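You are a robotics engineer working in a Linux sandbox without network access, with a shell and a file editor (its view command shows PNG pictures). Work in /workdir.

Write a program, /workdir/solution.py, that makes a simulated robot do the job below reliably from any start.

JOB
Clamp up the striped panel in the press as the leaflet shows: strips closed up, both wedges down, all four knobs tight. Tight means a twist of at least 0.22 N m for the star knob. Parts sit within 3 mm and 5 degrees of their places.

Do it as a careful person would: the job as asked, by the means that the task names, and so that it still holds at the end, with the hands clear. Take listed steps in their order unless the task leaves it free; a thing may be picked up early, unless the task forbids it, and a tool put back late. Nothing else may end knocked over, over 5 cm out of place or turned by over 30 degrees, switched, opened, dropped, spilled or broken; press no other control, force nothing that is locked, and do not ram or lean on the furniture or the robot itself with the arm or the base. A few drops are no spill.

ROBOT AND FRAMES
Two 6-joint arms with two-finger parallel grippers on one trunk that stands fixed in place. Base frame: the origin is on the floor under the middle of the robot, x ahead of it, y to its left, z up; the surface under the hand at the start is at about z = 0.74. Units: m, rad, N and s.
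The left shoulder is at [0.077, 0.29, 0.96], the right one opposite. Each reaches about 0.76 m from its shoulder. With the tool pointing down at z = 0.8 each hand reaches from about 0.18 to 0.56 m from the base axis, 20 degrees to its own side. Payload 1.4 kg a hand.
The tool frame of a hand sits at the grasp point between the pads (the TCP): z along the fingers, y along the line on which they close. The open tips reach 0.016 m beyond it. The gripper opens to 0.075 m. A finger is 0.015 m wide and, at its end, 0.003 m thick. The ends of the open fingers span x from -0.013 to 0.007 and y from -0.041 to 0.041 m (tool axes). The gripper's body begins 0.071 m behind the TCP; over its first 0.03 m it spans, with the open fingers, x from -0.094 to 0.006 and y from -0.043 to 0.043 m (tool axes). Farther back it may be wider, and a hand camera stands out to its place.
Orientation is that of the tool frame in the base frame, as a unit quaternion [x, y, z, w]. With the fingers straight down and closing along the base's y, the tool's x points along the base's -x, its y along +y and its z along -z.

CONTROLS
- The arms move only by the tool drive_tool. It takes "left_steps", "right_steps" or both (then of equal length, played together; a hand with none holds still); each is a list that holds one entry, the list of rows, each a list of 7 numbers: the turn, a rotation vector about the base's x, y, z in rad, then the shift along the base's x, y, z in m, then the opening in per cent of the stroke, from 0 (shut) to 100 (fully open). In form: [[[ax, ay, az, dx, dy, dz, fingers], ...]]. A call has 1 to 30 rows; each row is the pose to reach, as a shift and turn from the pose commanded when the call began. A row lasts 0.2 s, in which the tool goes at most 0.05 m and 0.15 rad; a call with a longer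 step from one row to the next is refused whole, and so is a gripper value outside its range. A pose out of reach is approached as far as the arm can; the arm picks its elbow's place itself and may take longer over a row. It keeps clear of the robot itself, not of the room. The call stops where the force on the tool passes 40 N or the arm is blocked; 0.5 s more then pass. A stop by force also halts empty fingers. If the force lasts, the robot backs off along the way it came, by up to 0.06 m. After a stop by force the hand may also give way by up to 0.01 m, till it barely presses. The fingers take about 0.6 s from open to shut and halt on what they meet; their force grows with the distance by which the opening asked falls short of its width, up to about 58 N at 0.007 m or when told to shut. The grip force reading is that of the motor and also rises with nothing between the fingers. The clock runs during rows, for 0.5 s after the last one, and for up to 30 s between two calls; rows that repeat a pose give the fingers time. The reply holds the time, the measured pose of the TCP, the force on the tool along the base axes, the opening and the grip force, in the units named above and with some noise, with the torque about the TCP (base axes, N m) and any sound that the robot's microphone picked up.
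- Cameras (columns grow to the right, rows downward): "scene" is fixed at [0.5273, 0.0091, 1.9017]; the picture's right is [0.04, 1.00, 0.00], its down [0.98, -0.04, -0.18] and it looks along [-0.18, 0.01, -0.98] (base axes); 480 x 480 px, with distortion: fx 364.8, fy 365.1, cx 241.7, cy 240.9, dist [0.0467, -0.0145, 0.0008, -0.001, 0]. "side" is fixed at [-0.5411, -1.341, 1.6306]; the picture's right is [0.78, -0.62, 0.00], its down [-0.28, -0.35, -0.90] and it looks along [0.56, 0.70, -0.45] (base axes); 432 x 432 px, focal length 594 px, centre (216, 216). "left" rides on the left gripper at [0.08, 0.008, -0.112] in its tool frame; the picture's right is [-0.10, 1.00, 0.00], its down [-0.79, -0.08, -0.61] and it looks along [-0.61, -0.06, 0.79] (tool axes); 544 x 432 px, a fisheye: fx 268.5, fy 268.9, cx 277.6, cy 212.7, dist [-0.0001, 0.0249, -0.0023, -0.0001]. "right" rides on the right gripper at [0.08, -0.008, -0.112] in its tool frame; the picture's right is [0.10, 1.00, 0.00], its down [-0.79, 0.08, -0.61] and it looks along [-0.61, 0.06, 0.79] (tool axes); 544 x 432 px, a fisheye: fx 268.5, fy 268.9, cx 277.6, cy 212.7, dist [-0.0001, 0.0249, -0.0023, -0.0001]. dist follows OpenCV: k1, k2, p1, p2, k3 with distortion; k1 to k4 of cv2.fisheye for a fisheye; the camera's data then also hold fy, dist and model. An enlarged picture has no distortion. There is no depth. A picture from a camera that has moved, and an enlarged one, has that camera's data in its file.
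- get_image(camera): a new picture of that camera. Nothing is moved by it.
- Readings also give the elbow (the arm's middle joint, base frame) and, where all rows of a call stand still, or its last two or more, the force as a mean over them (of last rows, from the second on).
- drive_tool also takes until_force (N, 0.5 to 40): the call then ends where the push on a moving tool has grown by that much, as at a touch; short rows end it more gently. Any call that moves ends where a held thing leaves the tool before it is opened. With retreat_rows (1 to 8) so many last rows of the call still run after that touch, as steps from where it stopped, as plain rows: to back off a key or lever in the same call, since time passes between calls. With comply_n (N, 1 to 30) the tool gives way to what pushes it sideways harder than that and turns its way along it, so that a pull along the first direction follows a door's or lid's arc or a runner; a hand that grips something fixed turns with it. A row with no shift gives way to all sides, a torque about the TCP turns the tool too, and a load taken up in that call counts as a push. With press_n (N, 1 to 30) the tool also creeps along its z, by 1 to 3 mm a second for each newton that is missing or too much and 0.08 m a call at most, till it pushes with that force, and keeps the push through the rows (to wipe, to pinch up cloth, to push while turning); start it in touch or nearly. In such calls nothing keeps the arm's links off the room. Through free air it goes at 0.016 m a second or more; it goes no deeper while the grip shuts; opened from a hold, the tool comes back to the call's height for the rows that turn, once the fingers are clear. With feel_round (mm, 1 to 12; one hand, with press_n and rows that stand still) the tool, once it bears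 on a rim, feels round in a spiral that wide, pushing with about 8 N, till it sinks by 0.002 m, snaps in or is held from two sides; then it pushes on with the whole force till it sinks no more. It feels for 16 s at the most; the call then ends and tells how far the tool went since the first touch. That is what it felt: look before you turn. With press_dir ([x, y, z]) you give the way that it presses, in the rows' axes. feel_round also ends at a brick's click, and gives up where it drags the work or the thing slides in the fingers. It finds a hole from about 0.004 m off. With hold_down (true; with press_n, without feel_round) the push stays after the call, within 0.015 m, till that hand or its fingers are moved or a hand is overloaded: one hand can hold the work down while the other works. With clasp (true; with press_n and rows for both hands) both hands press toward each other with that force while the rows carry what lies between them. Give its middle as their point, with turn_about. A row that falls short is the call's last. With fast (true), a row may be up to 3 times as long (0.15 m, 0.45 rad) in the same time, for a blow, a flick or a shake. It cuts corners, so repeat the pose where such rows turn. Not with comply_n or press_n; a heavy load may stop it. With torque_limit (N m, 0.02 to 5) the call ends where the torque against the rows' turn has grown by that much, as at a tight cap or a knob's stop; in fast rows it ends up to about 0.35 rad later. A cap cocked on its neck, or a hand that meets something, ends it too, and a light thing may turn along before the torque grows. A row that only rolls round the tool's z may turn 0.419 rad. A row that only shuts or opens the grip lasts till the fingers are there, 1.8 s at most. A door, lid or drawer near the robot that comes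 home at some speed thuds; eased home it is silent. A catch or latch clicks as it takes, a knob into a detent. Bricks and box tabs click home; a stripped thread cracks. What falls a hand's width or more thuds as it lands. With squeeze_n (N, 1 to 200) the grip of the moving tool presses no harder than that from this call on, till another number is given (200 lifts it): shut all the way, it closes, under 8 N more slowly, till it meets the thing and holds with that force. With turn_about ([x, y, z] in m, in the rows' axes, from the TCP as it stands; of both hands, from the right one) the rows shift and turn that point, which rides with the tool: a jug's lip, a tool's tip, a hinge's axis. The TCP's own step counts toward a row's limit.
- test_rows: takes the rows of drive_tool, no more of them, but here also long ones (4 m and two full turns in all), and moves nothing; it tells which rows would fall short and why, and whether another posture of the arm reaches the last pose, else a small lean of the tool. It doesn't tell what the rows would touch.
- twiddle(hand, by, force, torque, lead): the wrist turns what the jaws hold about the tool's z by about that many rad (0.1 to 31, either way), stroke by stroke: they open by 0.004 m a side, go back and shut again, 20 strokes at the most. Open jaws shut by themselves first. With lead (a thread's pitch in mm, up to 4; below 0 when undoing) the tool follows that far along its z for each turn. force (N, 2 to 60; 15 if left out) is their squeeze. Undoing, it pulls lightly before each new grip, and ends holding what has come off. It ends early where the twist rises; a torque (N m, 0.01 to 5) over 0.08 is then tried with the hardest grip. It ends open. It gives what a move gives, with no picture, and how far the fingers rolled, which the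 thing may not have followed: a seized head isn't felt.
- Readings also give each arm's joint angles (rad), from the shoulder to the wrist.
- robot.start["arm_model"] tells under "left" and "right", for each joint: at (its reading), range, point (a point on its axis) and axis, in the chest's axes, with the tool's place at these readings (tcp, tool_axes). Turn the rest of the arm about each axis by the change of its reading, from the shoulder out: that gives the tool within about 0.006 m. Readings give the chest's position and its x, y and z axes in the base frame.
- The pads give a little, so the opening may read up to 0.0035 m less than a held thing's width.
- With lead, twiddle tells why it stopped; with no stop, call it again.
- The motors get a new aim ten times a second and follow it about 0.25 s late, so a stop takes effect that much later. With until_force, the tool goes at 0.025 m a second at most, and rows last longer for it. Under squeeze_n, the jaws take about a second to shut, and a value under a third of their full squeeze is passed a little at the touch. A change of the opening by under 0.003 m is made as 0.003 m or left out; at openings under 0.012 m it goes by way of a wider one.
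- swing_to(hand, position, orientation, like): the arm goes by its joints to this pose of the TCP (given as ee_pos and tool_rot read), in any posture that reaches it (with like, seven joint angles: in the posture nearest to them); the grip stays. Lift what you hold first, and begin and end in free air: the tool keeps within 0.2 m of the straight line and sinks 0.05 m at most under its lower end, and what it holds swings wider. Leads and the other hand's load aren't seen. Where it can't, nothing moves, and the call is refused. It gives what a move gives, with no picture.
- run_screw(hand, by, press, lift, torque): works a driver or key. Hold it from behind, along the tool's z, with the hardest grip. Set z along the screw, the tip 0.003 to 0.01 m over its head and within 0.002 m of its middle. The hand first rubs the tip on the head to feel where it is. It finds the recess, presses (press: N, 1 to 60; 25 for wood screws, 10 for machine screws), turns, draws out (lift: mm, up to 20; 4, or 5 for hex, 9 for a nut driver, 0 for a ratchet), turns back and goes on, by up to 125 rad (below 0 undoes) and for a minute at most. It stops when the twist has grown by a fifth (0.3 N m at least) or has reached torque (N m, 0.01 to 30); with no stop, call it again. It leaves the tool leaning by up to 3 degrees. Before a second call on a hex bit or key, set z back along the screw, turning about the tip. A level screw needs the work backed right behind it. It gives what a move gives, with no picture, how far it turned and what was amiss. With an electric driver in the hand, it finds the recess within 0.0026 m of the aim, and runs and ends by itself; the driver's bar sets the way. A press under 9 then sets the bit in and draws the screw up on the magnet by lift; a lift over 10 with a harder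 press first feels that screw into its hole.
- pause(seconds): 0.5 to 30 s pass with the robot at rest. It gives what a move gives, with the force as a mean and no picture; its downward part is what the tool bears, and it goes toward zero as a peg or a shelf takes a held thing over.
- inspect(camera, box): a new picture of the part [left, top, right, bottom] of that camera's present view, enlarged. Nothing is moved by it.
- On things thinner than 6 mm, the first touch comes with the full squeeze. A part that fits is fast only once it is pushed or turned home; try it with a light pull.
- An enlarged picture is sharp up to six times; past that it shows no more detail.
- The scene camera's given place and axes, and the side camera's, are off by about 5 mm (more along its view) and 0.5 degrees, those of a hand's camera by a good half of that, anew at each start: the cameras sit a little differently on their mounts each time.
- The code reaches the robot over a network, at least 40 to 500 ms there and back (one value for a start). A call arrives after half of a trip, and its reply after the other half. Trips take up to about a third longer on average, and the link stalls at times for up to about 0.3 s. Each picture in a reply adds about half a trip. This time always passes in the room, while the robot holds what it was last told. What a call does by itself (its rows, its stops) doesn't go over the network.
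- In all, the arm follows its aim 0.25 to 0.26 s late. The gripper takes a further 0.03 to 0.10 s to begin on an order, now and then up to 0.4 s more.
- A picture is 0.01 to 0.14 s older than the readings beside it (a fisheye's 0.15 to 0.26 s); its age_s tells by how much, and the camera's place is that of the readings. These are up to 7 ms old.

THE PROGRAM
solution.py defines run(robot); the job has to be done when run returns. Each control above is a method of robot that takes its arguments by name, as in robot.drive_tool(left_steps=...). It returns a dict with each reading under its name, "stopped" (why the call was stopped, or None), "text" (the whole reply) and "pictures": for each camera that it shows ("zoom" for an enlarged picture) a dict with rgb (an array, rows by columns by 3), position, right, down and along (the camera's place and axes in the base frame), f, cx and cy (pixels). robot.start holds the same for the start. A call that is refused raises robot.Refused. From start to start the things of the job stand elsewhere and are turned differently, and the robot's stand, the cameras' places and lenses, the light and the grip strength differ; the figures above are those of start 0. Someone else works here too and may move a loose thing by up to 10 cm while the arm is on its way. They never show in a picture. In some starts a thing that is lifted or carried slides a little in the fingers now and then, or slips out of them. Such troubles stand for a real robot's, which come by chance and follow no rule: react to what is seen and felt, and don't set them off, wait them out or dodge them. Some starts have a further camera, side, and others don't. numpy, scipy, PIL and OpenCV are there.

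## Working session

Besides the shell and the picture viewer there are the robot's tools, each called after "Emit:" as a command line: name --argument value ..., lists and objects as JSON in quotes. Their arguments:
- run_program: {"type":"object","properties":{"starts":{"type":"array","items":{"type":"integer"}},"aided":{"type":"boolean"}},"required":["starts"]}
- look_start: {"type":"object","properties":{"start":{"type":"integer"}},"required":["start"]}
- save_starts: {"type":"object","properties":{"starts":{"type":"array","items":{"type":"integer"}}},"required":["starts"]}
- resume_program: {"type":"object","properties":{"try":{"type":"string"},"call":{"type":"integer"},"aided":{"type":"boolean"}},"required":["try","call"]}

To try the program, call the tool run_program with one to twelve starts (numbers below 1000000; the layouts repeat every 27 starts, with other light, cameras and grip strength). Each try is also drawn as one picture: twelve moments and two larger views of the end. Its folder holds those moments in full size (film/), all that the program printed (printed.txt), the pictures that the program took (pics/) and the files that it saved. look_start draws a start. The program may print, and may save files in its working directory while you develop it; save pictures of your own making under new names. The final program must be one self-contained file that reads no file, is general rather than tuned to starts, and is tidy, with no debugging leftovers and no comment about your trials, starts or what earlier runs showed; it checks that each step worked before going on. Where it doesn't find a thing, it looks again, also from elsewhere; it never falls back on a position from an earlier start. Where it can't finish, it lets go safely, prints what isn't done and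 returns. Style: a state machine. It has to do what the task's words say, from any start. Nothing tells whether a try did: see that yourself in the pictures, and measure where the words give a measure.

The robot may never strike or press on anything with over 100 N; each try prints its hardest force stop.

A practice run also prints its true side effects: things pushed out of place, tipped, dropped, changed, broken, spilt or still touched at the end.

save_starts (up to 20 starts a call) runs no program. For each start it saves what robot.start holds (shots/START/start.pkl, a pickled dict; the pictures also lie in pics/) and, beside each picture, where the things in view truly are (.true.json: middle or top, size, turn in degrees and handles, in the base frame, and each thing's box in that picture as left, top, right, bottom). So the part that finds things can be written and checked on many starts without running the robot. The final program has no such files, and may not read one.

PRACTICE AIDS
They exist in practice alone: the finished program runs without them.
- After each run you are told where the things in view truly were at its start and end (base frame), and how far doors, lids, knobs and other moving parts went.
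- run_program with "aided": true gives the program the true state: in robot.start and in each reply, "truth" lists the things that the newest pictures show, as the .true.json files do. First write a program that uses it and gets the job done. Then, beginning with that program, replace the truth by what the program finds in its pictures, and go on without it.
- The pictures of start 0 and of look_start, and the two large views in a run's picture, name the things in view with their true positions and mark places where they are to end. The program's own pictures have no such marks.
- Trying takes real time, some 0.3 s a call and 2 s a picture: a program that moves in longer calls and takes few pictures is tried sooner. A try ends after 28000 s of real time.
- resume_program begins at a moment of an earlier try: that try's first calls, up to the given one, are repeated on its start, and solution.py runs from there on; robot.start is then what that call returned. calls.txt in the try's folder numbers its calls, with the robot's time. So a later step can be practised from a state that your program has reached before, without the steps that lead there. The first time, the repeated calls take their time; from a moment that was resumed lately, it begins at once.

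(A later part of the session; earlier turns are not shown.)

```bash
cd /workdir; cat src/f_cell.py
```

```text
# ---------------------------------------------------------------- picking and carrying

PAD = np.array([0, 0, 0.008])
LEANS = (0.15, 0.3, 0.0, 0.45, -0.15, 0.6, 0.72, -0.3, 0.84, 0.93, 0.99, 1.05, 1.11, 1.15, 1.19, 1.22)
BACK_LEANS = (-0.45, -0.6)
TILTS = (0, 0.14, -0.14, 0.28, -0.28, 0.42, -0.42)
KNOB_WIDTH, PINCH, EMPTY = 0.035, 0.023, 0.012
MEASURED = {"press", *WEIGHT}
SLIP = loose([0.002, 0.0005, 0.002], [0.02, 0.04, 0.012])
# How much wider than the thing the fingers open, the gap that the hand keeps from all else, and what that costs.
TAKING = [(0.016, 0.003, 0), (0.011, 0.0025, 2.5), (0.008, 0.0012, 4)]
BRUSHING = [(0.008, -0.0006, 8), (0.008, -0.002, 30)]
LEAVING = [(0.007, 0.002, 0), (0.003, 0.001, 2)]
# By how much a new grip has to be handier at the goal for it to be worth setting the thing down on the way.
DETOUR = 4
CLOSE = [190, 90, 370, 270]
# How a long part may lie on top of another thing: its turn, and the height of its lowest point.
ASLANT = [(0 * X, STRIP_HEIGHT)] + [(way * turn, 0) for turn in (0.45 * X, 0.07 * Y, 0.15 * Y, 0.25 * Y) for way in (1, -1)]
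# A long part that is rolled this far off its edge falls flat.
TIPPING = 0.87


def likeness(kind, rest):
    """How many turns about the vertical leave the part alike."""
    return 1 if rest.tilt > 0 else {"knob": 24, "wedge": 1, "wide ash": 1}.get(kind, 2)


def pad_pose(point, heading, lean):
    """The tool's pose that puts the middle of the fingertips at the point."""
    R = tool_axes(heading, lean)
    return Pose(point - R @ PAD, R)


class Grip:
    """A way to hold a thing in that rest: the tool's poses in its frame, one for each turn that leaves the thing alike.

    A rough grip serves only to bring the thing to a handier spot.
    """

    def __init__(self, kind, rest, point, heading, lean, cost, rough=False):
        self.tools = [rest.inv @ turn @ pad_pose(np.array(point), heading, lean) for turn in all_round((0, 0, 0), [Pose()], likeness(kind, rest))]
        self.cost, self.rough = cost + 0.5 * (LEANS + BACK_LEANS).index(lean), rough
        self.lean = lean  #D
        self.width = KNOB_WIDTH if kind == "knob" and rest.tilt == 0 else np.ptp(SHAPES[kind].corners @ self.tools[0].R[:, 1])


def short(by, heading, height):
    """The point at that height which a hand with that heading reaches so far before the middle."""
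    return -by * np.cos(heading), -by * np.sin(heading), height


def upright_grips(kind):
    if kind == "knob":
        holds = [((0, 0, 0.0145), 0, 0), (short(0.003, 0, 0.017), 0, 10, True), (short(0.006, 0, 0.018), 0, 20, True)]
    elif kind == "wedge":
        holds = [((0, 0, 0.042), k * np.pi / 2, 9 * (k % 2)) for k in range(4)]
        holds += [(short(by, heading, height), heading, cost + 20 * abs(wrap(heading, np.pi / 2)), True) for heading in np.arange(64) * np.pi / 32
                  for by, height, cost in ((0, 0.043, 12), (0.004, 0.043, 16), (0.008, 0.044, 20), (0, 0.048, 28), (0.006, 0.048, 30), (0.009, 0.049, 36))]
    else:
        end, headings = SHAPES[kind].high[0], (0, np.pi)[:3 - likeness(kind, Pose())]
        holds = [(short(end - by, heading, 0.012), heading, cost) for heading in headings for by, cost in ((0.087, 0), (0.069, 1.5), (0.051, 4))]
        holds += [(short(by * end, heading, height), heading, 10 + 8 * abs(by) + cost, True)
                  for heading in headings for by in (0.9, 0.75, 0, -0.3, -0.6, -0.75, -0.9) for height, cost in ((0.012, 0), (0.018, 8))]
    return [Grip(kind, Pose(), point, heading, lean, *terms) for point, heading, *terms in holds for lean in LEANS]


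def squared(tool, rest, width):
    """The tool's pose on a wedge in that rest once the jaws are that far apart: they turn it square unless they hold its corners."""
    level, misfits = rest @ tool, np.abs(np.ptp(rest(SHAPES["wedge"].corners)[:, :2], axis=0) - 0.001 - width)
    jaws = np.arctan2(level.R[1, 1], level.R[0, 1]) - np.pi / 2 * misfits.argmin()
    return rest.inv @ Pose.flat(0, 0, 0, -wrap(jaws, np.pi) * (misfits.min() < 0.004)) @ level


def edge_grips(kind, rest):
    """A long part on its edge is held by its top, which leaves room to lean it over."""
    end, top = SHAPES[kind].high[:2] * [1, 2]
    return [Grip(kind, rest, (by * end, 0, top - 0.003), heading, lean, 8 * by ** 2 + 10 * rough, rough)
            for heading in (0, np.pi) for by in np.arange(-3, 4) * 0.3 for lean in LEANS[:8] for rough in (False, True)]


def toppled_grips(kind, rest):
    """A grip is rough unless its jaws close along the line that the part has tipped over and its lean allows tipping it back."""
    top = rest(SHAPES[kind].skin)[:, 2].max()
    grips = [Grip(kind, rest, (0, 0, height), way * np.pi / 2, lean, 5, True) for way, lean, height in product((1, -1), LEANS, (0.014, 0.019))]
    grips += [Grip(kind, rest, short(by, heading, top - below), heading, lean, cost + 20 * abs(wrap(heading, np.pi / 2)), True)
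              for heading in np.arange(32) * np.pi / 16 for lean in LEANS[5:] if lean > 0
              for by, below, cost in ((0, 0.008, 16), (0, 0.003, 20), (0.007, 0.003, 28), (0.004, -0.001, 36))]
    for cost, height in enumerate((0.0155,) if kind == "knob" else (0.039, 0.0225, 0.006)):
        point = rest(height * Z)
        for way, lean, above in product((1, -1), LEANS + BACK_LEANS, (0, 0.004)):
            rough = not min(BACK_LEANS) <= lean + way * min(rest.tilt, np.pi / 2) <= max(LEANS)
            grips.append(Grip(kind, rest, (*point[:2], max(point[2], 0.012) + above), np.arccos(way), lean, cost + 500 * above, rough))
    return grips


def grips_for(kind, rest):
    grips = upright_grips(kind) if rest.tilt == 0 else toppled_grips(kind, rest) if kind in TOPPLED else edge_grips(kind, rest)
    return sorted(grips, key=lambda grip: grip.cost)


GRIPS = {kind: {rest: grips_for(kind, rest) for rest in RESTS[kind]} for kind in WEIGHT}


class Hold:
    """A grip as a hand can apply it to a thing at one pose: the tool's pose on the thing, and the one it comes in with."""

    def __init__(self, hand, grip, pose, tool, taking, opening, cost):
        self.hand, self.grip, self.pose, self.tool, self.taking, self.opening = hand, grip, pose, tool, taking, opening
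        self.cost, self.total = cost, cost + grip.cost


class Cell:
    """The bench with what is known to be on it, and the two hands that work there."""

    def __init__(self, robot):
        self.robot = robot
        self.hands = [Hand(robot, name) for name in SIDE]
        self.survey, self.things, self.press, self.wary = Survey(robot), [], None, True

    def lying_about(self):
        return [thing for thing in self.things if all(thing is not hand.held for hand in self.hands)]

    def handiest(self):
        return sorted(self.hands, key=lambda hand: hand.parked)

    # ---- looking through a hand

    def look(self, hand, doubts=None, zoom=None, strict=True):
        """Match a picture from the hand to the things; correct their places, the grasp and the arm's errors.

        The things named in the doubts, and the held one, are searched for more widely if they fit poorly.
        A picture that fits poorly as a whole corrects nothing; in a strict look the held thing has to be seen.
        """
        hand.settle()
        views = [hand.picture()] + ([hand.picture(zoom)] if zoom else [])
        camera, spread = hand.camera_spread()
        tool, doubts = hand.tool, dict(doubts or {})
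        items = {thing: Item(thing.shape, thing.pose, doubts.get(thing, thing.doubt), measured=thing.kind in MEASURED)
                 for thing in self.lying_about() if np.linalg.norm(thing.middle - camera.p) < 0.28 + thing.shape.radius}
        if hand.held:
            pose = tool @ hand.grasp
            slip = np.block([[tool.R, skew(tool(PAD) - pose.p) @ tool.R], [np.zeros((3, 3)), tool.R]])
            doubts[hand.held] = slip @ hand.slip
            items[hand.held] = Item(hand.held.shape, pose, doubts[hand.held], rides=True)
        fingers = Item(hand_shape(hand.width), tool, rides=True, measured=False)
        match = Match(views, camera, spread, [*items.values(), fingers]).search()
        for thing, doubt in doubts.items():
            if items[thing].seen > 10:
                self.reconsider(match, thing, items[thing], doubt)
        note("look", hand.name, "agree", match.agree, "cam", camera.twist_to(match.camera) * 1e3, [(t.kind, round(i.seen), round(float(i.agree), 2), round(float(i.firm), 2)) for t, i in items.items() if i.seen > 10])  #D
        DEV.show(match)  #D
        fits = sum(item.seen * (item.agree - 0.45) for item in items.values() if not item.rides and item.seen > 10) >= 0
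        if fits:
            hand.learn(match)
        for thing, item in items.items():
            item.found = item.seen > 10 and item.agree > 0.45 and (fits or item.rides)
            if item.found and item.rides:
                note("  grasp change", hand.grasp.twist_to(tool.inv @ item.pose) * 1e3)  #D
                hand.grasp = tool.inv @ item.pose
            elif item.found and (thing in doubts or not thing.settled):
                thing.pose, thing.sighted = item.pose, thing.sighted or item.seen > 50
        if hand.held and (hand.width < EMPTY or strict and not (fits and items[hand.held].found)):
            raise Trouble(f"the {hand.held.kind} is not seen in the fingers")
        return match, items

    def reconsider(self, match, thing, item, doubt):
        """Try other poses for a thing that fits poorly or may have fallen: farther off, in another rest, or aslant."""
        margin = 0.03 if thing.toppled else 0.12
        if thing.kind in TOPPLED and not thing.examined and (thing.toppled or item.quality < 0.6):
            note("  any rest", thing.kind, item.agree, item.firm)  #D
            match.retry(item, all_round(thing.place, RESTS[thing.kind]), lying(0.004, 0.25), margin)
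        if item.agree < 0.55 or item.firm < 0.25 and not (item.rides and thing.kind == "wedge"):
            note("  retry", thing.kind, item.agree, item.firm)  #D
            widest = doubt[:, np.linalg.norm(doubt[:3], axis=0).argmax()]
            match.retry(item, [item.start.nudged(k * widest) for k in (0, -2, 2)], doubt * (5 if item.rides else 2))
        if thing.kind not in TOPPLED and item.firm < 0.25:
            match.slide(item, doubt)
        if thing.kind not in TOPPLED and not item.rides and np.abs(self.press.pose.inv(thing.middle)[:2]).max() > 0.1:
            level = Pose.flat(*thing.middle[:2], BENCH, thing.pose.yaw)
            if thing.toppled or item.quality < 0.6:
                note("  on edge?", thing.kind, item.agree, item.firm)  #D
                match.retry(item, [level @ rest for rest in RESTS[thing.kind]], lying(0.005, 0.02), margin)
                note("   ->", item.agree, item.firm, item.pose.tilt)  #D
            if item.quality < 0.55:
                spread = np.kron(np.eye(2), level.R) @ loose(0.004, [0.15, 0.03, 0.02])
                match.retry(item, [level @ grounded(thing.shape, rot(turn)).shifted(up * Z) for turn, up in ASLANT], spread, 0.15)
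                note("   aslant ->", item.agree, item.firm, level.twist_to(item.pose) * 1e3)  #D

    def measure(self, hand, thing, doubt, zoom=None):
        """Look for the thing through the hand and correct its pose."""
        match, items = self.look(hand, {thing: doubt}, zoom)
        if not items[thing].found:
            thing.misses += 1
            raise Trouble(f"the {thing.kind} is not where it was expected")
        return match, items

    def view(self, place, height):
        """Bring a hand with open fingers to where its camera looks down on the place; gives that hand, if one can."""
        for lean, back in ((0.15, 0), (0.45, 0.02), (0.72, 0.05), (0.93, 0.08), (1.05, 0.12)):
            for hand, aside in product(sorted(self.hands, key=lambda hand: -hand.side * place[1]), (0, 0.4, -0.4)):
                heading = bearing(hand.side, place) + aside
                tool = pad_pose(place + height * Z - back * rot(heading * Z)[:, 0], heading, lean)
                if self.reaches(hand, tool) and self.clearance(tool, STROKE) > 0.015:
                    hand.opening = STROKE
                    self.travel(hand, tool)
                    return hand
        return None

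    def sight(self, thing, doubt):
        """Examine a thing from above, where nothing hides it."""
        hand = self.view(thing.place, 0.11)
        if hand is None:
            thing.misses += 1
            raise Trouble(f"no hand can look at a {thing.kind}")
        self.measure(hand, thing, lying(doubt, 0.003 / thing.shape.radius), hand.box_round(thing.middle, 150))
        thing.examined = True

    def search(self, kind, near):
        """Look over the bench through the hands, from that point outward, for a part that the scene camera misses."""
        shape, places = SHAPES[kind], self.press.pose(np.array([[x, y, 0] for x in (-0.1, 0.1) for y in np.arange(-0.48, 0.5, 0.16)]))
        for place in sorted(places, key=lambda place: np.linalg.norm(place - near)):
            hand = self.view(place, 0.17)
            if hand is None:
                continue
            match, items = self.look(hand)
            rivals, known = [], [thing for thing in self.things if thing.kind != "stranger"]
            covers = [items[thing] for thing in known if thing in items] + match.items[-1:]
            for level in (0, RUNNER_TOP, PANEL_TOP):
                points = place + grid(0.13, 0.1, 0.003) + level * Z
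                inside, borne = (np.any([thing.holds(points + h * Z) for thing in known], 0) for h in (0.005, -0.005))
                shifts = points[~inside & (borne | (level == 0))] - place
                for rest in RESTS[kind] if len(shifts) else ():
                    pose = sweep(match.views[0], match.camera, shape, all_round(place, [rest], int(1000 * shape.radius)), shifts)
                    for slide in [0] if kind in TOPPLED else np.arange(-4, 5) * 0.01:
                        rivals.append(Item(shape, pose @ Pose(slide * X), lying(0.003, 0.003 / shape.radius)))
                        others = [Item(item.shape, item.frame @ item.local, measured=False) for item in covers]
                        Match(match.views, match.camera, FIXED, [rivals[-1]] + others).search(2, 480)
                        rivals[-1].quality > 0.5 and note("  search", level, round(rest.tilt, 1), rivals[-1].pose.p * 1e3, rivals[-1].seen, rivals[-1].agree, rivals[-1].firm)  #D
            rivals = [item for item in rivals if all(thing.gap(shape, item.pose, 0.01) > 0.003 for thing in known if thing.kind == "leaflet")]
            best = max(rivals, key=lambda item: item.quality * min(item.seen / 40, 1), default=None)
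            if best and best.seen > 25 and best.agree > 0.7 and best.quality > 0.55 and self.confirm(Thing(kind, best.pose)):
                return
        raise Trouble(f"a {kind} is not to be found")

    def confirm(self, thing):
        """Count the thing among the known ones, in place of any stranger there, if a second look shows it too."""
< truncated lines 249-404 >
... ones, nearest first, and then tight ones where the thing is now."""
        others = [other for other in self.lying_about() if other is not thing]
        places = sorted((np.array([x, y, BENCH]) for x in np.arange(0.27, 0.63, 0.05) for y in np.arange(-0.45, 0.46, 0.05)),
                        key=lambda place: np.linalg.norm(place - thing.pose.p) + 0.7 * np.linalg.norm(place - self.press.pose.p))
        yaws = np.arange(0, 2 * np.pi / likeness(thing.kind, rest) - 0.01, np.pi / 4)
        here = Pose.flat(*thing.middle[:2], BENCH, (thing.pose @ thing.rest.inv).yaw)
        shifts = sorted(product(np.arange(-3, 4) * 0.05, np.arange(-4, 5) * 0.012, [0]), key=np.linalg.norm)
        for level, room in [(Pose.flat(*place, yaw), 0.025) for place in places for yaw in yaws] + [(here @ Pose(d), 0.008) for d in shifts]:
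            spot = level @ rest
            corners = spot(thing.shape.corners)
            if (depth_in(corners, self.survey.mat).min() > 0.02 and corners[:, 0].min() > 0.2
                    and all(other.gap(thing.shape, spot, room) >= room for other in others)):
                yield spot

    def pick(self, thing, hold):
        """Look at the thing from just above and take it; false if it lies otherwise than the hold was planned for."""
        hand, planned, rest, blind = hold.hand, thing.pose, thing.rest, hold.grip.rough and thing.kind in TOPPLED
        hand.opening = hold.opening
        self.travel(hand, (planned @ hold.taking).shifted(0.035 * Z))
        turn = 0.002 / thing.shape.radius
        doubt = loose([0.003, 0.003, 0.005], turn) if thing.off_bench else lying(0.003, turn)
        _, items = self.look(hand) if blind else self.measure(hand, thing, doubt)
        thing.examined = True
        if thing.rest is not rest:
            return False
        if thing.kind == "knob" and not thing.toppled:
            back = Pose(R=thing.pose.R.T @ planned.R)
            hold.tool, hold.taking, planned = back @ hold.tool, back @ hold.taking, planned @ back.inv
        note("pick", thing.kind, "seen off", planned.twist_to(thing.pose) * 1e3, round(items[thing].quality, 2))  #D
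        tool = thing.pose @ hold.taking
        for other, item in items.items():
            odd = item.quality < 0.48 if other is thing and not blind else item.seen > 60 and item.agree < 0.25
            if self.wary and odd and other.gap(hand_shape(hand.width), tool, 0.08) < 0.08:
                self.wary = False
                raise Trouble(f"a {other.kind} has been moved")
        change, ways = planned.twist_to(thing.pose), [hand.solve(tool.shifted(h * Z), -0.01) for h in (0, 0.02)]
        if any(q is None for q in ways):
            return False
        easy = ways[0][2] > STRETCHED and self.clearance(tool, hold.opening, ignore=[thing]) > 0.003
        if np.linalg.norm(change[:3]) > (0.014 if easy else 0.005) or np.linalg.norm(change[3:]) > 0.3:
            return False
        hand.move(tool.shifted(0.02 * Z), tool.shifted(0.008 * Z))
        hand.arrive(tool, tool.shifted(0.008 * Z))
        hand.set_opening(0)
        note("gripped", thing.kind, hand.width, hold.grip.width, "off", tool.inv(hand.tool.p) * 1e3)  #D
        leeway = 0.012 if hold.grip.rough or thing.toppled else 0.0035
        if not (EMPTY if blind else hold.grip.width - 0.0015 - leeway) < hand.width < hold.grip.width - 0.0015 + leeway:
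            thing.misses += 1
            raise Trouble(f"the fingers missed the {thing.kind}")
        if blind and thing.kind == "wedge":
            hold.tool = squared(hold.tool, rest, hand.width)
        grasp = hand.tool.inv @ thing.pose
        hand.held, hand.grasp = thing, Pose(grasp.p * [1, 0, 1] + hold.tool.inv.p * Y, hold.tool.inv.R)
        hand.slip = np.c_[SLIP, np.r_[0, 0, 0, 0.2 * hold.tool.R[2]]] if blind or thing.kind == "knob" else SLIP
        self.wary, thing.settled, thing.misses, thing.taken_from = True, False, 0, thing.pose
        self.rise(hand, 0.025)
        if self.look(hand, zoom=CLOSE if thing.kind in TOPPLED else None, strict=False)[1][thing].agree > 0.7:
            hand.slip = 0.4 * hand.slip
        return True

    def release(self, hand, spare=0.010):
        hand.held.pose = hand.tool @ hand.grasp
        hand.held = None
        hand.set_opening(hand.width + spare)

    def hover(self, hand, pose, zoom=None):
        """Bring the held thing to the pose and see how it lies in the fingers; go on until the two agree."""
        thing = hand.held
        for _ in range(4):
            self.travel(hand, pose @ hand.grasp.inv)
            if not self.look(hand, zoom=zoom, strict=False)[1][thing].found:
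                self.rise(hand, 0.02)
                self.look(hand, zoom=zoom)
            elif np.linalg.norm((hand.tool @ hand.grasp)(thing.shape.corners) - pose(thing.shape.corners), axis=1).max() < 0.008:
                return
        raise Trouble(f"the {thing.kind} does not come to lie over its place")

    def set_down(self, hand, spot):
        """Set the held thing on the bench; from under one that leans there, the lower finger is drawn out sideways."""
        def level(pose):
            return spot.nudged(spot.twist_to(pose) * [1, 1, 0, 0, 0, 1])

        thing = hand.held
        self.travel(hand, spot.shifted(0.015 * Z) @ hand.grasp.inv)
        self.look(hand, zoom=CLOSE if thing.kind in TOPPLED else None, strict=False)
        aim = level(hand.tool @ hand.grasp)
        hand.move(*[aim.shifted(h * Z) @ hand.grasp.inv for h in (0.008, -0.001)], step=0.004, learn=0)
        self.release(hand, 0.02 if thing.kind in TOPPLED else 0.01)
        thing.pose, thing.sighted, thing.examined = level(thing.pose), False, False
        thing.turn_known &= thing.kind != "wedge"
        if thing.kind not in TOPPLED and (spot @ thing.rest.inv).tilt > 0.5:
            hand.move(hand.tool.shifted(0.022 * spot.R[:, 1]), step=0.005, learn=0)
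            thing.pose = Pose.flat(*(thing.middle + 0.008 * spot.R[:, 1])[:2], BENCH, thing.pose.yaw)
            thing.turn_known = thing.kind != "wide ash"
        self.rise(hand, 0.035)

    def put_aside(self, hand):
        """Stand the held thing on the nearest free spot that the hand can reach with it, or else where it was taken from."""
        thing = hand.held
        thing.pose = hand.tool @ hand.grasp
        for spot in self.free_spots(thing, thing.rest):
            for place in (spot @ turn for turn in all_round((0, 0, 0), [Pose()], likeness(thing.kind, thing.rest))):
                tool = place @ hand.grasp.inv
                if hand.solve(tool, 0.15) is not None and self.reaches(hand, tool) and self.clearance(tool.shifted(0.005 * Z), hand.width + 0.012) > 0.002:
                    return self.set_down(hand, place)
        with suppress(Trouble):
            self.set_down(hand, thing.taken_from)
        if hand.held:
            drop = next(h for h in np.arange(0, 0.5, 0.002) if self.clearance(hand.tool.shifted(-h * Z), hand.width, thing, hand.grasp) < 0.001)
            hand.move(hand.tool.shifted(-drop * Z), learn=0)
            self.release(hand)

    def find_groove(self, strip):
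        """Look at a long side of a wide ash strip, and turn its frame so that the groove lies at -y."""
        along = np.arange(-0.11, 0.11, 0.002)
        for offset, side in ((0.15, 1), (0.15, -1), (0.09, 1), (0.09, -1), (0.22, 1), (0.22, -1)):
            face = np.array([[(x, side * strip.shape.high[1], z) for x in along] for z in (0.0035, 0.0075, 0.009, 0.0105, 0.0148)])
            point = strip.pose((0, side * offset, 0.075))
            stands = ((hand, pad_pose(point + 0.03 * unit((point - shoulder(hand.side)) * [1, 1, 0]), heading, lean))
                      for lean in (0.15, 0.45, 0.72) for hand in sorted(self.hands, key=lambda hand: -hand.side * point[1])
                      for heading in wrap(strip.pose.yaw, np.pi) + np.array([0, np.pi]))
            hand, tool = next(((hand, tool) for hand, tool in stands
                               if self.reaches(hand, tool) and self.clearance(tool, STROKE) > 0.015), (None, None))
            if hand is None:
                continue
            hand.opening = STROKE
            self.travel(hand, tool)
            match, items = self.measure(hand, strip, lying(0.003, 0.02), hand.box_round(strip.middle, 200))
            if strip.toppled:
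                return
            shade = match.brightness(items[strip].local(face))
            shade = shade[:, ~np.isnan(shade).any(0)]
            note("GROOVE", side, offset, shade.shape[1], np.median(shade, 1) if shade.size else None, np.degrees(strip.pose.yaw), strip.pose.p)  #D
            if shade.shape[1] > 30:
                groove = np.median(shade[1:4].min(0) / shade[[0, 4]].mean(0))
                note("  ratio", groove)  #D
                if not 0.85 < groove < 0.9:
                    if (groove < 0.85) == (side > 0):
                        strip.pose = strip.pose @ Pose.flat(0, 0, 0, np.pi)
                    strip.turn_known = True
                    return
        raise Trouble("the groove of a wide ash strip cannot be seen")

    def find_slope(self, wedge):
        """Look at a wedge across its corners, up to three times, until one of its four turns fits clearly best."""
        def stand(heading):
            stands = ((hand, Pose(wedge.middle, tool_axes(heading, lean)) @ Pose((-0.024, 0, -0.07)))
                      for lean in (0.45, 0.6, 0.3, 0.72, 0.84) for hand in self.handiest())
            return next(((hand, tool) for hand, tool in stands if self.reaches(hand, tool) and self.clearance(tool, STROKE) > 0.012), None)

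        headings = [wedge.pose.yaw + (k + 0.5) * np.pi / 2 + aside for aside in (0, 0.35, -0.35) for k in range(4)]
        for hand, tool in islice(filter(None, map(stand, headings)), 3):
            hand.opening = STROKE
            self.travel(hand, tool)
            match, items = self.measure(hand, wedge, lying(0.003, 0.1))
            if wedge.toppled:
                return
            turns = [wedge.pose @ Pose.flat(0, 0, 0, k * np.pi / 2) for k in range(4)]
            *_, second, best = sorted(match.rivals(items[wedge], turns, lying(0.003, 0.1)), key=lambda rival: rival.quality)
            note("SLOPE", hand.name, round(best.quality, 2), round(second.quality, 2), round(best.seen), "turned by", round(np.degrees(wrap(best.pose.yaw - wedge.pose.yaw))), best.pose.p)  #D
            if best.quality > max(second.quality + 0.15, 0.55):
                wedge.pose, wedge.turn_known, wedge.examined = best.pose, True, True
                return

    def draw_in(self, knob):
        """With the hand on its side, pinch the near rim of a knob that stands too far off for a grip, and draw it nearer."""
        hand = min(self.hands, key=lambda hand: np.linalg.norm(knob.pose.p - shoulder(hand.side)))

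        def pinch(aside, lean, roll):
            """The tool's pose with its lower finger under the star, and the level way in which it points."""
            heading = bearing(hand.side, knob.pose.p) + aside
            R, ahead = tool_axes(heading, lean) @ rot(roll * Z), rot(heading * Z)[:, 0]
            return Pose(knob.pose(0.016 * Z) - 0.008 * ahead - 0.016 * R[:, 2], R), ahead

        def fits(tool, ahead):
            way = [tool.shifted(-back * ahead) for back in (0, 0.03, 0.06, 0.09)]
            return all(self.reaches(hand, tool) and self.clearance(tool, PINCH, ignore=[knob]) > 0.001 for tool in way)

        stand = next((stand for stand in product((0, 0.2, -0.2, 0.4, -0.4), (1.2, 1.1), (np.pi / 2, -np.pi / 2)) if fits(*pinch(*stand))), None)
        if stand is None:
            raise Trouble("a knob is out of reach")
        (tool, ahead), hand.opening = pinch(*stand), PINCH
        note("DRAW", stand, hand.solve(tool))  #D
        self.travel(hand, tool.shifted(0.015 * Z - 0.03 * ahead))
        for above in (0.004, 0.001):
            self.measure(hand, knob, lying(0.002, 0.1), hand.box_round(knob.middle, 180))
            tool, ahead = pinch(*stand)
            hand.move(tool.shifted(above * Z - 0.018 * ahead), step=0.004)
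        hand.arrive(tool, tool.shifted(above * Z - 0.018 * ahead))
        hand.set_opening(0)
        note("pinched", hand.width, tool.inv(hand.tool.p) * 1e3)  #D
        self.look(hand, zoom=CLOSE)  #D
        if hand.width > 0.005:
            hand.move(tool.shifted(0.006 * Z - 0.01 * ahead), tool.shifted(0.006 * Z - 0.055 * ahead), tool.shifted(-0.06 * ahead), learn=0)
            knob.pose = knob.pose.shifted(-0.06 * ahead)
        hand.set_opening(PINCH)
        self.look(hand, zoom=CLOSE)  #D
        hand.move(hand.tool.shifted(0.002 * Z - 0.03 * ahead))
        knob.sighted = knob.examined = False
        self.sight(knob, 0.005)

    def next_carry(self, things, goal):
        """A carry toward the goal for one of the things, or else one that helps a toppled thing up."""
        standing = [thing for thing in things if not thing.toppled]
        carry = self.plan(standing, [goal]) if standing else None
        thing = next((thing for thing in things if thing.toppled), None)
        if carry or thing is None:
            return carry
        turns = [-min(thing.rest.tilt, np.pi / 2) * Y] if thing.kind in TOPPLED else [TIPPING * X, -TIPPING * X]
        return self.plan([thing], [spot for turn in turns for spot in self.free_spots(thing, grounded(thing.shape, rot(turn) @ thing.rest.R))])

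    def fetch(self, things, goal):
        """Take one of the things so that it can go to the goal; gives the hand and the thing's pose there."""
        for _ in range(12):
            for thing in things:
                if not thing.turn_known and not thing.toppled:
                    (self.find_slope if thing.kind == "wedge" else self.find_groove)(thing)
            carry = self.next_carry(things, goal)
            thing, hold, end = carry or (things[0], None, None)
            if not thing.examined and (carry is None or hold.grip.rough or thing.toppled):
                self.sight(thing, 0.003)
            elif carry is None and thing.kind == "knob" and not thing.toppled:
                self.draw_in(thing)
            elif carry is None:
                break
            else:
                note("FETCH", thing.kind, hold.hand.name, "lean", hold.grip.lean, "rough" * hold.grip.rough, "cost", hold.cost, end.cost, thing.pose.p, round(thing.rest.tilt, 1), "direct" if end.pose is goal else (end.pose.p, round(end.pose.tilt, 1)))  #D
                if self.pick(thing, hold):
                    hand, there, things = hold.hand, end.pose @ end.tool @ hold.tool.inv, [thing]
                    if hand.solve(there @ hand.grasp.inv, -0.04) is None:
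                        self.put_aside(hand)
                    elif end.pose is goal:
                        return hand, there
                    else:
                        self.set_down(hand, there)
        raise Trouble(f"no way to bring a {things[0].kind} to its place")
```

```bash
cd /workdir; cat src/k_run.py; cat tmp/w4.py; cat src/c_fit.py
```

```text
# ---------------------------------------------------------------- the state machine

class State(Enum):
    SURVEY = auto()
    CALIBRATE = auto()
    SEARCH = auto()
    LAY_STRIP = auto()
    CLOSE_STRIP = auto()
    SET_WEDGE = auto()
    DRIVE_WEDGES = auto()
    SET_BAR = auto()
    START_KNOB = auto()
    RUN_DOWN = auto()
    TIGHTEN = auto()
    CHECK = auto()
    RECOVER = auto()
    GIVE_UP = auto()
    END = auto()


STUDS = [np.array([e * STUD_X, s * STUD_Y, 0]) for e in (1, -1) for s in (-1, 1)]
ORDER = [kind for kind, _, _ in PANEL] + ["wedge"] * 2 + ["bar"] * 2 + ["knob"] * 4
# After so many troubles in a row the job is given up; after so many misses a part counts as lost.
PATIENCE, LOST = 10, 2


class Job(Press):
    def __init__(self, robot):
        super().__init__(robot)
        self.uncalibrated, self.closed, self.driven, self.tight = list(self.hands), 0, False, []
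        self.troubles, self.last_seen = [], {}

    def steps_left(self):
        """The states whose work is not yet done, in their order, each with what is lacking."""
        strips, knobs = len(self.in_press("ash") + self.in_press("walnut")), self.in_press("knob")
        steps = [(self.uncalibrated, State.CALIBRATE, "finding the hands"),
                 (self.closed < strips, State.CLOSE_STRIP, "closing up the strips"),
                 (len(knobs) < 4 and not self.spare(ORDER[len(self.placed)]), State.SEARCH, "finding the next part"),
                 (strips < len(PANEL), State.LAY_STRIP, "laying the strips"),
                 (len(self.in_press("wedge")) < 2, State.SET_WEDGE, "setting the wedges"),
                 (not self.driven, State.DRIVE_WEDGES, "pushing the wedges down"),
                 (len(self.in_press("bar")) < 2, State.SET_BAR, "laying the bars"),
                 (len(knobs) < 4, State.START_KNOB, "putting on the knobs"),
                 (any(knob.turned < FREE_RUN and knob.twist < TIGHT for knob in knobs), State.RUN_DOWN, "running the knobs down"),
                 (len(self.tight) < 8, State.TIGHTEN, "tightening the knobs"),
                 (True, State.CHECK, "the last check")]
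        return {state: work for due, state, work in steps if due}

    def on_survey(self):
        for hand in self.hands:
            if self.press is None:
                hand.park()
            self.retire(hand)
        if self.press is None:
            self.press = self.survey.find_press()
        else:
            self.survey.photograph(self.press)
        loose_before = [thing for thing in self.things if thing.weight and thing not in self.placed]
        self.survey.doubted += [thing.place for thing in loose_before if thing.misses or thing.examined]
        kept = self.placed + [thing for thing in loose_before if thing.off_bench and thing.misses < LOST]
        self.things = [self.press] + kept + self.survey.find_loose(self.press, kept)
        for thing in loose_before:
            if all(other.kind != thing.kind or np.linalg.norm(other.place - thing.place) > 0.02 for other in self.things):
                self.last_seen[thing.kind] = thing.place
        note("SURVEY", [(t.kind, round(getattr(t, "quality", 0), 1)) for t in self.things if t not in kept])  #D
        note("MISSING", [kind for kind in COUNT if sum(thing.kind == kind for thing in self.things) < COUNT[kind]], "TOPPLED" * any(t.weight and t.toppled for t in self.things))  #D

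    def on_search(self):
        """Look again for the part that is needed next: from above, and then through the hands."""
        kind = ORDER[len(self.placed)]
        self.on_survey()
        if not self.spare(kind):
            self.search(kind, self.last_seen.get(kind, self.press.pose.p))

    def on_calibrate(self):
        self.calibrate(self.uncalibrated[0])
        self.uncalibrated.pop(0)

    def on_lay_strip(self):
        self.lay_strip(self.closed)

    def on_close_strip(self):
        if not self.close_strip(self.closed):
            self.placed.pop()
            raise Trouble("a strip does not close up")
        self.closed += 1

    def on_set_wedge(self):
        self.set_wedge((-1, 1)[len(self.in_press("wedge"))])

    def on_drive_wedges(self):
        for height in (0.005, 0.001):
            for wedge in self.in_press("wedge"):
                if self.wedge_height(wedge) > height:
                    self.tap_wedge(wedge, height)
        self.settle_panel()
        self.driven = True

    def on_set_bar(self):
        self.set_bar((-1, 1)[len(self.in_press("bar"))])

    def on_start_knob(self):
        self.start_knob(STUDS[len(self.in_press("knob"))])

    def on_run_down(self):
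        self.screw(next(knob for knob in self.in_press("knob")[::-1] if knob.turned < FREE_RUN and knob.twist < TIGHT), FREE_RUN)

    def on_tighten(self):
        """Go round the knobs twice, since each one shifts the load on its partner."""
        knob = self.in_press("knob")[len(self.tight) % 4]
        if not self.screw(knob):
            raise Trouble("a knob does not get tight")
        self.tight.append(knob)

    def on_check(self):
        off = self.misplaced()
        for hand in self.hands:
            self.retire(hand)
        twists = ", ".join(f"{knob.twist:.2f}" for knob in self.in_press("knob"))
        print("not done: out of place is a " + " and a ".join(off) if off else f"done: strips closed up, wedges down, knobs tight at {twists} N m")
        return State.END

    def let_go(self):
        """Put down what is still held, and free the fingers."""
        for hand in self.hands:
            if hand.held and hand.width > EMPTY:
                self.rise(hand, BENCH + 0.12 - hand.tool.p[2])
                self.put_aside(hand)
            if hand.held:
                hand.held.misses, hand.held = LOST, None
            if hand.opening < hand.width:
                hand.set_opening(hand.width + 0.012)

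    def on_recover(self):
        print(f"recovering: {self.troubles[-1]}")
        self.let_go()
        return State.SURVEY

    def on_give_up(self):
        print(f"not done: {', '.join(self.steps_left().values())} ({self.troubles[-1]})")
        self.let_go()
        for hand in self.hands:
            self.retire(hand)
        return State.END

    def run(self, state=State.SURVEY):
        while state is not State.END:
            note("STATE", state.name, getattr(self.robot, "n", 0), getattr(self.robot, "last", {}).get("clock"))  #D
            DEV.hook(self, state)  #D
            try:
                before, after = state, getattr(self, "on_" + state.name.lower())()
                state = after or next(iter(self.steps_left()))
                if before not in (State.SURVEY, State.SEARCH, State.RECOVER):
                    self.troubles = []
            except Trouble as trouble:
                note("TROUBLE", trouble)  #D
                self.troubles.append(trouble)
                if state is State.GIVE_UP:
                    return
                state = State.RECOVER if len(self.troubles) < PATIENCE else State.GIVE_UP


def run(robot):
    Job(robot).run()
import glob,re,sys,numpy as np
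rows=[]
for f in sorted(sum([glob.glob(f'runs/{r}_start*/notes.txt') for r in sys.argv[1:]],[])):
    L=open(f).read().splitlines()
    slack=None; w=[]; cur=None; truths=[]
    for l in L:
        if l.startswith('strip 6 short'):
            slack=[float(x) for x in re.search(r'slack \[([^\]]*)\]',l).group(1).split()]
        if l.startswith('STATE SET_WEDGE'): cur=dict(ins=[],sits=0,miss=0,ys=[]); w.append(cur)
        if l.startswith('STATE DRIVE'): cur=None
        if cur is not None:
            if 'wedge miss' in l: cur['miss']+=1
            if 'wedge in' in l: cur['ins'].append([float(x) for x in re.search(r'\[([^\]]*)\]',l).group(1).split()])
            if l.startswith('SITS wedge'): cur['sits']+=1
        if l.startswith('TRUTH'):
            we=[[int(v) for v in m.split(',')] for m in re.findall(r'we\[([^\]]*)\]',l)]
            truths.append(sorted(we,key=lambda p:p[1]))
    w=[c for c in w if c['sits']]
    if len(w)!=2 or len(truths)<1 or len(truths[0])!=2: print(f,'skip',len(w),len(truths)); continue
    for i in range(2):
        exp=45.5+(slack[i]-0.5)/0.1556
        z=[t[i][2] if len(t)==2 else 0 for t in truths]
        print(f[5:17],'RL'[i],'slack %.1f'%slack[i],'exp %.0f'%exp,'z',z,'lost %.1f'%((exp-z[0])*0.1556),'straighten',w[i]['sits']-2,'miss',w[i]['miss'],'in',np.round(w[i]['ins'],1).tolist())
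        rows.append((i,slack[i],z[0],w[i]['sits']-2))
r=np.array(rows)
for i in (0,1):
  for s in (0,1,2):
    m=(r[:,0]==i)&(np.minimum(r[:,3],2)==s)
    if m.any(): print('side',i,'straighten',s,'n',m.sum(),'lost',np.mean(r[m,1]-0.5-(r[m,2]-45.5)*.1556).round(2),'sunk',(r[m,2]<=44).sum())


# ---------------------------------------------------------------- matching shapes to pictures

FIXED = np.zeros((6, 0))
RANDOM = np.random.default_rng(1)


def lying(shift, turn):
    """The spread of a thing that may slide and turn on a level surface."""
    return np.diag([shift, shift, 0, 0, 0, turn])[:, [0, 1, 5]]


def loose(shift, turn):
    return np.diag(np.r_[np.broadcast_to(shift, 3), np.broadcast_to(turn, 3)])


class Item:
    """A shape in a match. The spread's columns are its one-sigma twists; a rider moves with the camera.

    A match tells how much of its edges is in view (seen), which share of that meets an edge in the
    picture (agree), that share for the edges that fix its least certain motion (firm), and whether
    any edge that runs across its length is met (pinned).
    """

    def __init__(self, shape, pose, spread=FIXED, rides=False, measured=True, outline=False):
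        self.shape, self.start, self.pose, self.spread = shape, pose, pose, spread
        self.rides, self.measured, self.outline = rides, measured, outline
        self.seen, self.agree, self.firm, self.pinned, self.found = 0, 0.0, 0.0, False, False

    @property
    def quality(self):
        return (self.agree + self.firm) / 2 if self.spread.size else self.agree


class Match:
    """Finds the camera's and the items' poses at which the items' edges meet those in the pictures."""

    def __init__(self, views, camera, spread, items):
        self.views, self.start, self.camera, self.spread, self.items = views, camera, camera, spread, items
        ends = np.cumsum([spread.shape[1]] + [item.spread.shape[1] for item in items])
        self.own = slice(0, ends[0])
        for item, a, b in zip(items, ends, ends[1:]):
            item.own = slice(a, b)
        self.z = np.zeros(ends[-1])
        self.cov = np.eye(ends[-1])
        self.score = self.agree = 0.0
        self._place(self.z)
        self._sample()

    def _place(self, z):
        self.z = z
        self.camera = self.start.nudged(self.spread @ z[self.own])
        for item in self.items:
            item.pose = item.start.nudged(item.spread @ z[item.own])
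            item.frame = self.start if item.rides else self.camera
            item.local = item.frame.inv @ item.pose

    def _sample(self):
        """Choose the edge points that are in view, each in the sharpest picture that shows it."""
        self.groups = []
        eyes = [item.local.inv for item in self.items]
        for item, eye in zip(self.items, eyes):
            if not item.measured:
                continue
            P, T = item.shape.edges(eye.p)
            C = item.local(P)
            which = np.full(len(P), -1)
            for k, view in sorted(enumerate(self.views), key=lambda e: e[1].focal[0]):
                which[view.shows(C)] = k
            keep = np.flatnonzero(which >= 0)
            for other, inward in zip(self.items, eyes):
                if len(keep) and not item.outline:
                    keep = keep[~other.shape.hides(inward(C[keep]), inward.p)]
            for k, view in enumerate(self.views):
                mine = keep[which[keep] == k]
                if len(mine):
                    length = np.linalg.norm(view.pixels(item.local(P[mine] + 1e-3 * T[mine])) - view.pixels(C[mine]), axis=1)
                    self.groups.append((item, view, P[mine], T[mine], np.clip(length * 1.5, 0, 1)))

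    def _project(self):
        """For each picture: the points' pixels, normals, weights, items, whether their edge runs crosswise, and their motion per variable."""
        out = {}
        for item, view, P, T, weight in self.groups:
            C = item.local(P)
            uv, G = view.pixels(C), view.gradient(C)
            tangent = unit(np.einsum("nij,nj->ni", G, T @ item.local.R.T) + 1e-9)
            G = G @ item.frame.R.T
            J = np.zeros((len(P), 2, len(self.z)))
            lever = P @ item.pose.R.T
            J[..., item.own] = np.concatenate([G, np.cross(lever[:, None], G)], 2) @ item.spread
            if not item.rides:
                lever = lever + item.pose.p - self.camera.p
                J[..., self.own] = -np.concatenate([G, np.cross(lever[:, None], G)], 2) @ self.spread
            owner = np.full(len(P), self.items.index(item))
            out.setdefault(view, []).append((uv, np.c_[-tangent[:, 1], tangent[:, 0]], weight, owner, np.abs(T[:, 0]) < 0.5, J))
        return [(view, *(np.concatenate(x) for x in zip(*parts))) for view, parts in out.items()]

    def search(self, tries=3, crowd=1200):
        """Anneal a crowd of guesses on the edge maps, then refine the best distinct ones."""
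        total = sum(len(group[2]) for group in self.groups)
        if total < 12:
            return self.refine()
        parts = []
        for view, uv, normal, weight, *_, J in self._project():
            pick = RANDOM.random(len(uv)) < weight * 350 / total
            facing = np.round(np.arctan2(normal[pick, 1], normal[pick, 0]) * 8 / np.pi).astype(int) % 8
            parts.append((view, np.float32(uv[pick]), facing, np.float32(J[pick])))
        motion = np.concatenate([J.reshape(-1, len(self.z)) for *_, J in parts])
        _, size, axes = np.linalg.svd(motion / np.sqrt(max(len(motion), 1) / 2), full_matrices=False)
        axes, size = axes[size > 1.0], size[size > 1.0]
        if not len(size):
            return self.refine()
        parts = [(view, uv, facing, J @ np.float32(axes.T)) for view, uv, facing, J in parts]

        def cost(guesses, blur):
            misses = []
            for view, uv, facing, J in parts:
                at = (uv[..., None] + J @ np.float32(guesses.T) + 0.5).astype(np.int32)
                x, y = np.clip(at[:, 0], 0, view.size[0] - 1), np.clip(at[:, 1], 0, view.size[1] - 1)
                misses.append(np.minimum(view.edge_maps[facing[:, None], y, x] / blur, 1))
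            return np.concatenate(misses).mean(0) + 0.004 * (guesses ** 2).sum(1)

        guesses = RANDOM.normal(size=(2 * crowd, len(size))) * 1.2
        guesses[0] = 0
        for blur in np.geomspace(np.clip(size[0] * 0.6, 3, 14), 2.5, 6):
            best = guesses[np.argsort(cost(guesses, blur))[:crowd // 12]]
            step = np.minimum(blur * 0.45 / size, 0.6)
            guesses = np.r_[best, np.repeat(best, 11, 0) + RANDOM.normal(size=(11 * len(best), len(size))) * step]
        guesses = guesses[np.argsort(cost(guesses, 2.5))]
        results = []
        for _ in range(tries):
            if len(guesses):
                self._place(guesses[0] @ axes)
                self.refine((5, 3, 2))
                results.append((self.score, self.z))
                guesses = guesses[np.linalg.norm((guesses - guesses[0]) * size, axis=1) > 4]
        self._place(max(results, key=lambda r: r[0])[1])
        return self.refine((3, 2, 2))

    def brightness(self, C):
        """The pictures' brightness at points in the camera's frame, or NaN where they are hidden."""
        points, shade = C.reshape(-1, 3), np.full(C.shape[:-1], np.nan).ravel()
        hidden = np.any([item.shape.hides(item.local.inv(points), item.local.inv.p) for item in self.items], 0)
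        for view in self.views:
            uv, shown = np.float32(view.pixels(points)), view.shows(points) & ~hidden
            shade[shown] = cv2.remap(np.float32(view.rgb).mean(2), uv[:, :1], uv[:, 1:], cv2.INTER_LINEAR)[shown, 0]
        return shade.reshape(C.shape[:-1])

    def rivals(self, item, starts, spread):
        """Search for one item alone, from each of the starts."""
        others = [Item(other.shape, item.frame @ other.local, measured=False) for other in self.items if other is not item]
        return [Match(self.views, item.frame, FIXED, [Item(item.shape, start, spread)] + others).search(3, 720).items[0] for start in starts]

    def retry(self, item, starts, spread, margin=0.03):
        """Keep the rival of the item that fits better than it by the margin."""
        best = max(self.rivals(item, starts, spread), key=lambda rival: rival.quality * min(2 * rival.seen / item.seen, 1))
        if best.quality > item.quality + margin and best.agree > item.agree + margin and 2 * best.seen > item.seen:
            self._adopt(item, best)

    def slide(self, item, spread):
        """Shift a long item along itself to where an end of it is clearly seen."""
        rivals = self.rivals(item, [item.pose @ Pose(k * 0.006 * X) for k in range(-7, 8)], spread)
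        best = max(rivals, key=lambda rival: rival.quality * rival.pinned)
        note("  slide", (item.pose.inv @ best.pose).p * 1e3, best.pinned, best.agree, best.firm, "was", item.agree, item.firm)  #D
        if best.pinned and best.firm > 0.5 and best.agree > max(item.agree, 0.7):
            self._adopt(item, best)

    def _adopt(self, item, rival):
        item.start, self.z[item.own] = rival.pose, 0
        self._place(self.z)
        self.refine()

    def refine(self, reaches=(5, 3, 2, 2)):
        """Robust least squares on the colour steps found across the edges."""
        self._sample()
        for item in self.items:
            item.seen, item.agree, item.firm = 0, 0.0, 0.0
        if not self.groups:
            return self
        for reach in reaches:
            rows = [(np.einsum("ni,nik->nk", normal, J), weight, owner, crosswise, *view.edge_peaks(uv, normal, reach))
                    for view, uv, normal, weight, owner, crosswise, J in self._project()]
            A, weight, owner, crosswise, offset, strength = (np.concatenate(x) for x in zip(*rows))
            trust = np.minimum(strength / 10, 1) * (strength / np.maximum(strength[:, :1], 1e-6)) ** 0.5
            step = np.zeros(len(self.z))
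            for width in np.geomspace(reach / 2, max(reach / 5, 0.5), 4):
                miss = offset - (A @ step)[:, None]
                pull = trust / (1 + (miss / width) ** 2) ** 2
                nearest = pull.argmax(1)[:, None]
                w = np.take_along_axis(pull, nearest, 1)[:, 0] * weight / max(width, 1.2) ** 2
                information = (A.T * w) @ A + np.eye(len(step))
                step = np.linalg.solve(information, A.T @ (w * np.take_along_axis(offset, nearest, 1)[:, 0]) - self.z)
            self._place(self.z + step)
        hit = ((np.abs(offset - (A @ step)[:, None]) < 1.0) & (strength > 3)).any(1) * weight
        for k, item in enumerate(self.items):
            item.seen, item.pinned = weight[owner == k].sum(), hit[(owner == k) & crosswise].sum() > 4
            item.agree = hit[owner == k].sum() / max(item.seen, 1)
            mine = A[owner == k, item.own]
            if mine.size:
                whole, met = ((mine.T * w[owner == k]) @ mine + np.eye(mine.shape[1]) for w in (weight, hit))
                item.firm = np.linalg.eigvals(np.linalg.solve(whole, met)).real.min()
        self.cov = np.linalg.inv(information)
        self.agree = hit.sum() / max(weight.sum(), 1)
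        self.score = self.agree - 0.002 * self.z @ self.z
        return self
```

```bash
cd /workdir; ls runs | sed 's/_.*//' | sort | uniq -c | tail -15; python tmp/w4.py 064 065 066 068 2>&1 | cut -c1-200 | tail -70
```

```text
      1 057
     12 058
     10 059
     12 060
     12 061
      2 062
     12 063
      8 064
     12 065
      1 066
     12 067
      2 068
      1 069
      1 070
      1 071
runs/064_start424/notes.txt skip 0 0
runs/064_start425/notes.txt skip 0 0
runs/064_start426/notes.txt skip 0 0
runs/064_start427/notes.txt skip 0 0
runs/064_start429/notes.txt skip 0 0
runs/064_start430/notes.txt skip 0 0
runs/064_start431/notes.txt skip 0 0
runs/064_start435/notes.txt skip 0 0
065_start424 R slack 3.3 exp 63 z [58, 46, 46, 46, 45] lost 0.9 straighten 0 miss 1 in [[-100.7, -100.5, 40.3]]
065_start424 L slack 3.5 exp 65 z [59, 46, 46, 46, 45] lost 0.9 straighten 0 miss 1 in [[-101.3, 100.2, 40.5]]
065_start426 R slack 2.9 exp 61 z [54, 46, 46, 46] lost 1.1 straighten 0 miss 1 in [[-100.5, -99.3, 40.2]]
065_start426 L slack 2.5 exp 58 z [53, 47, 47, 46] lost 0.8 straighten 0 miss 1 in [[-100.8, 98.8, 40.5]]
065_start427 R slack 3.2 exp 63 z [57, 45, 45, 44] lost 0.9 straighten 0 miss 3 in [[-101.2, -99.8, 37.7]]
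065_start427 L slack 3.5 exp 65 z [60, 46, 46, 45] lost 0.8 straighten 0 miss 2 in [[-100.8, 100.2, 40.1]]
065_start431 R slack 3.0 exp 62 z [54, 46, 46, 45] lost 1.2 straighten 0 miss 2 in [[-101.3, -99.2, 39.6]]
065_start431 L slack 3.0 exp 62 z [57, 46, 46, 45] lost 0.7 straighten 0 miss 1 in [[-101.5, 100.8, 37.5]]
065_start436 R slack 2.5 exp 58 z [51, 46, 46, 46] lost 1.1 straighten 1 miss 2 in [[-101.3, -99.3, 40.8]]
065_start436 L slack 2.6 exp 59 z [54, 46, 46, 45] lost 0.8 straighten 0 miss 2 in [[-100.3, 100.9, 40.1]]
065_start437 R slack 3.3 exp 64 z [57, 47, 47, 46] lost 1.0 straighten 0 miss 4 in [[-101.6, -100.3, 39.1]]
065_start437 L slack 1.8 exp 54 z [43, 43, 43, 43] lost 1.6 straighten 0 miss 2 in [[-100.9, 99.9, 41.2]]
065_start438 R slack 2.3 exp 57 z [47, 45, 45, 43] lost 1.6 straighten 0 miss 1 in [[-100.7, -99.0, 40.4]]
065_start438 L slack 2.4 exp 58 z [51, 47, 47, 46] lost 1.0 straighten 1 miss 5 in [[-100.9, 99.0, 40.2]]
065_start439 R slack 3.3 exp 63 z [47, 46, 46, 45] lost 2.6 straighten 0 miss 4 in [[-101.2, -99.2, 39.1]]
065_start439 L slack 2.2 exp 56 z [50, 47, 47, 46] lost 1.0 straighten 0 miss 2 in [[-101.1, 101.3, 39.7]]
065_start440 R slack 2.8 exp 61 z [53, 45, 45, 44] lost 1.2 straighten 0 miss 2 in [[-100.7, -100.1, 40.1]]
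065_start440 L slack 2.8 exp 60 z [55, 46, 46, 45] lost 0.8 straighten 0 miss 2 in [[-100.7, 100.2, 37.9]]
065_start441 R slack 2.6 exp 59 z [44, 43, 43, 43] lost 2.3 straighten 0 miss 2 in [[-101.2, -99.6, 38.3]]
065_start441 L slack 2.5 exp 58 z [51, 46, 46, 45] lost 1.1 straighten 1 miss 1 in [[-101.3, 100.3, 40.2]]
065_start442 R slack 3.2 exp 63 z [56, 45, 45, 45] lost 1.1 straighten 0 miss 1 in [[-101.6, -99.1, 41.4]]
065_start442 L slack 3.0 exp 62 z [55, 47, 47, 47] lost 1.0 straighten 0 miss 2 in [[-100.9, 101.1, 38.5]]
065_start443 R slack 2.8 exp 60 z [54, 46, 46, 45] lost 1.0 straighten 0 miss 2 in [[-101.2, -98.7, 41.0]]
065_start443 L slack 3.3 exp 63 z [58, 46, 46, 45] lost 0.8 straighten 0 miss 1 in [[-100.9, 100.0, 39.9]]
runs/066_start437/notes.txt skip 1 3
068_start448 R slack 0.6 exp 46 z [42, 42, 42, 42] lost 0.6 straighten 0 miss 4 in [[-101.2, -99.4, 39.7]]
068_start448 L slack 0.7 exp 47 z [42, 42, 42, 42] lost 0.7 straighten 0 miss 3 in [[-99.8, 100.6, 38.2]]
068_start450 R slack 2.9 exp 61 z [57, 46, 46, 45] lost 0.6 straighten 0 miss 2 in [[-101.3, -99.6, 39.6]]
068_start450 L slack 2.6 exp 59 z [53, 46, 46, 45] lost 0.9 straighten 0 miss 1 in [[-102.6, 101.6, 43.9]]
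side 0 straighten 0 n 13 lost 1.23 sunk 2
side 0 straighten 1 n 1 lost 1.13 sunk 0
side 1 straighten 0 n 12 lost 0.92 sunk 2
side 1 straighten 1 n 2 lost 1.08 sunk 0
```

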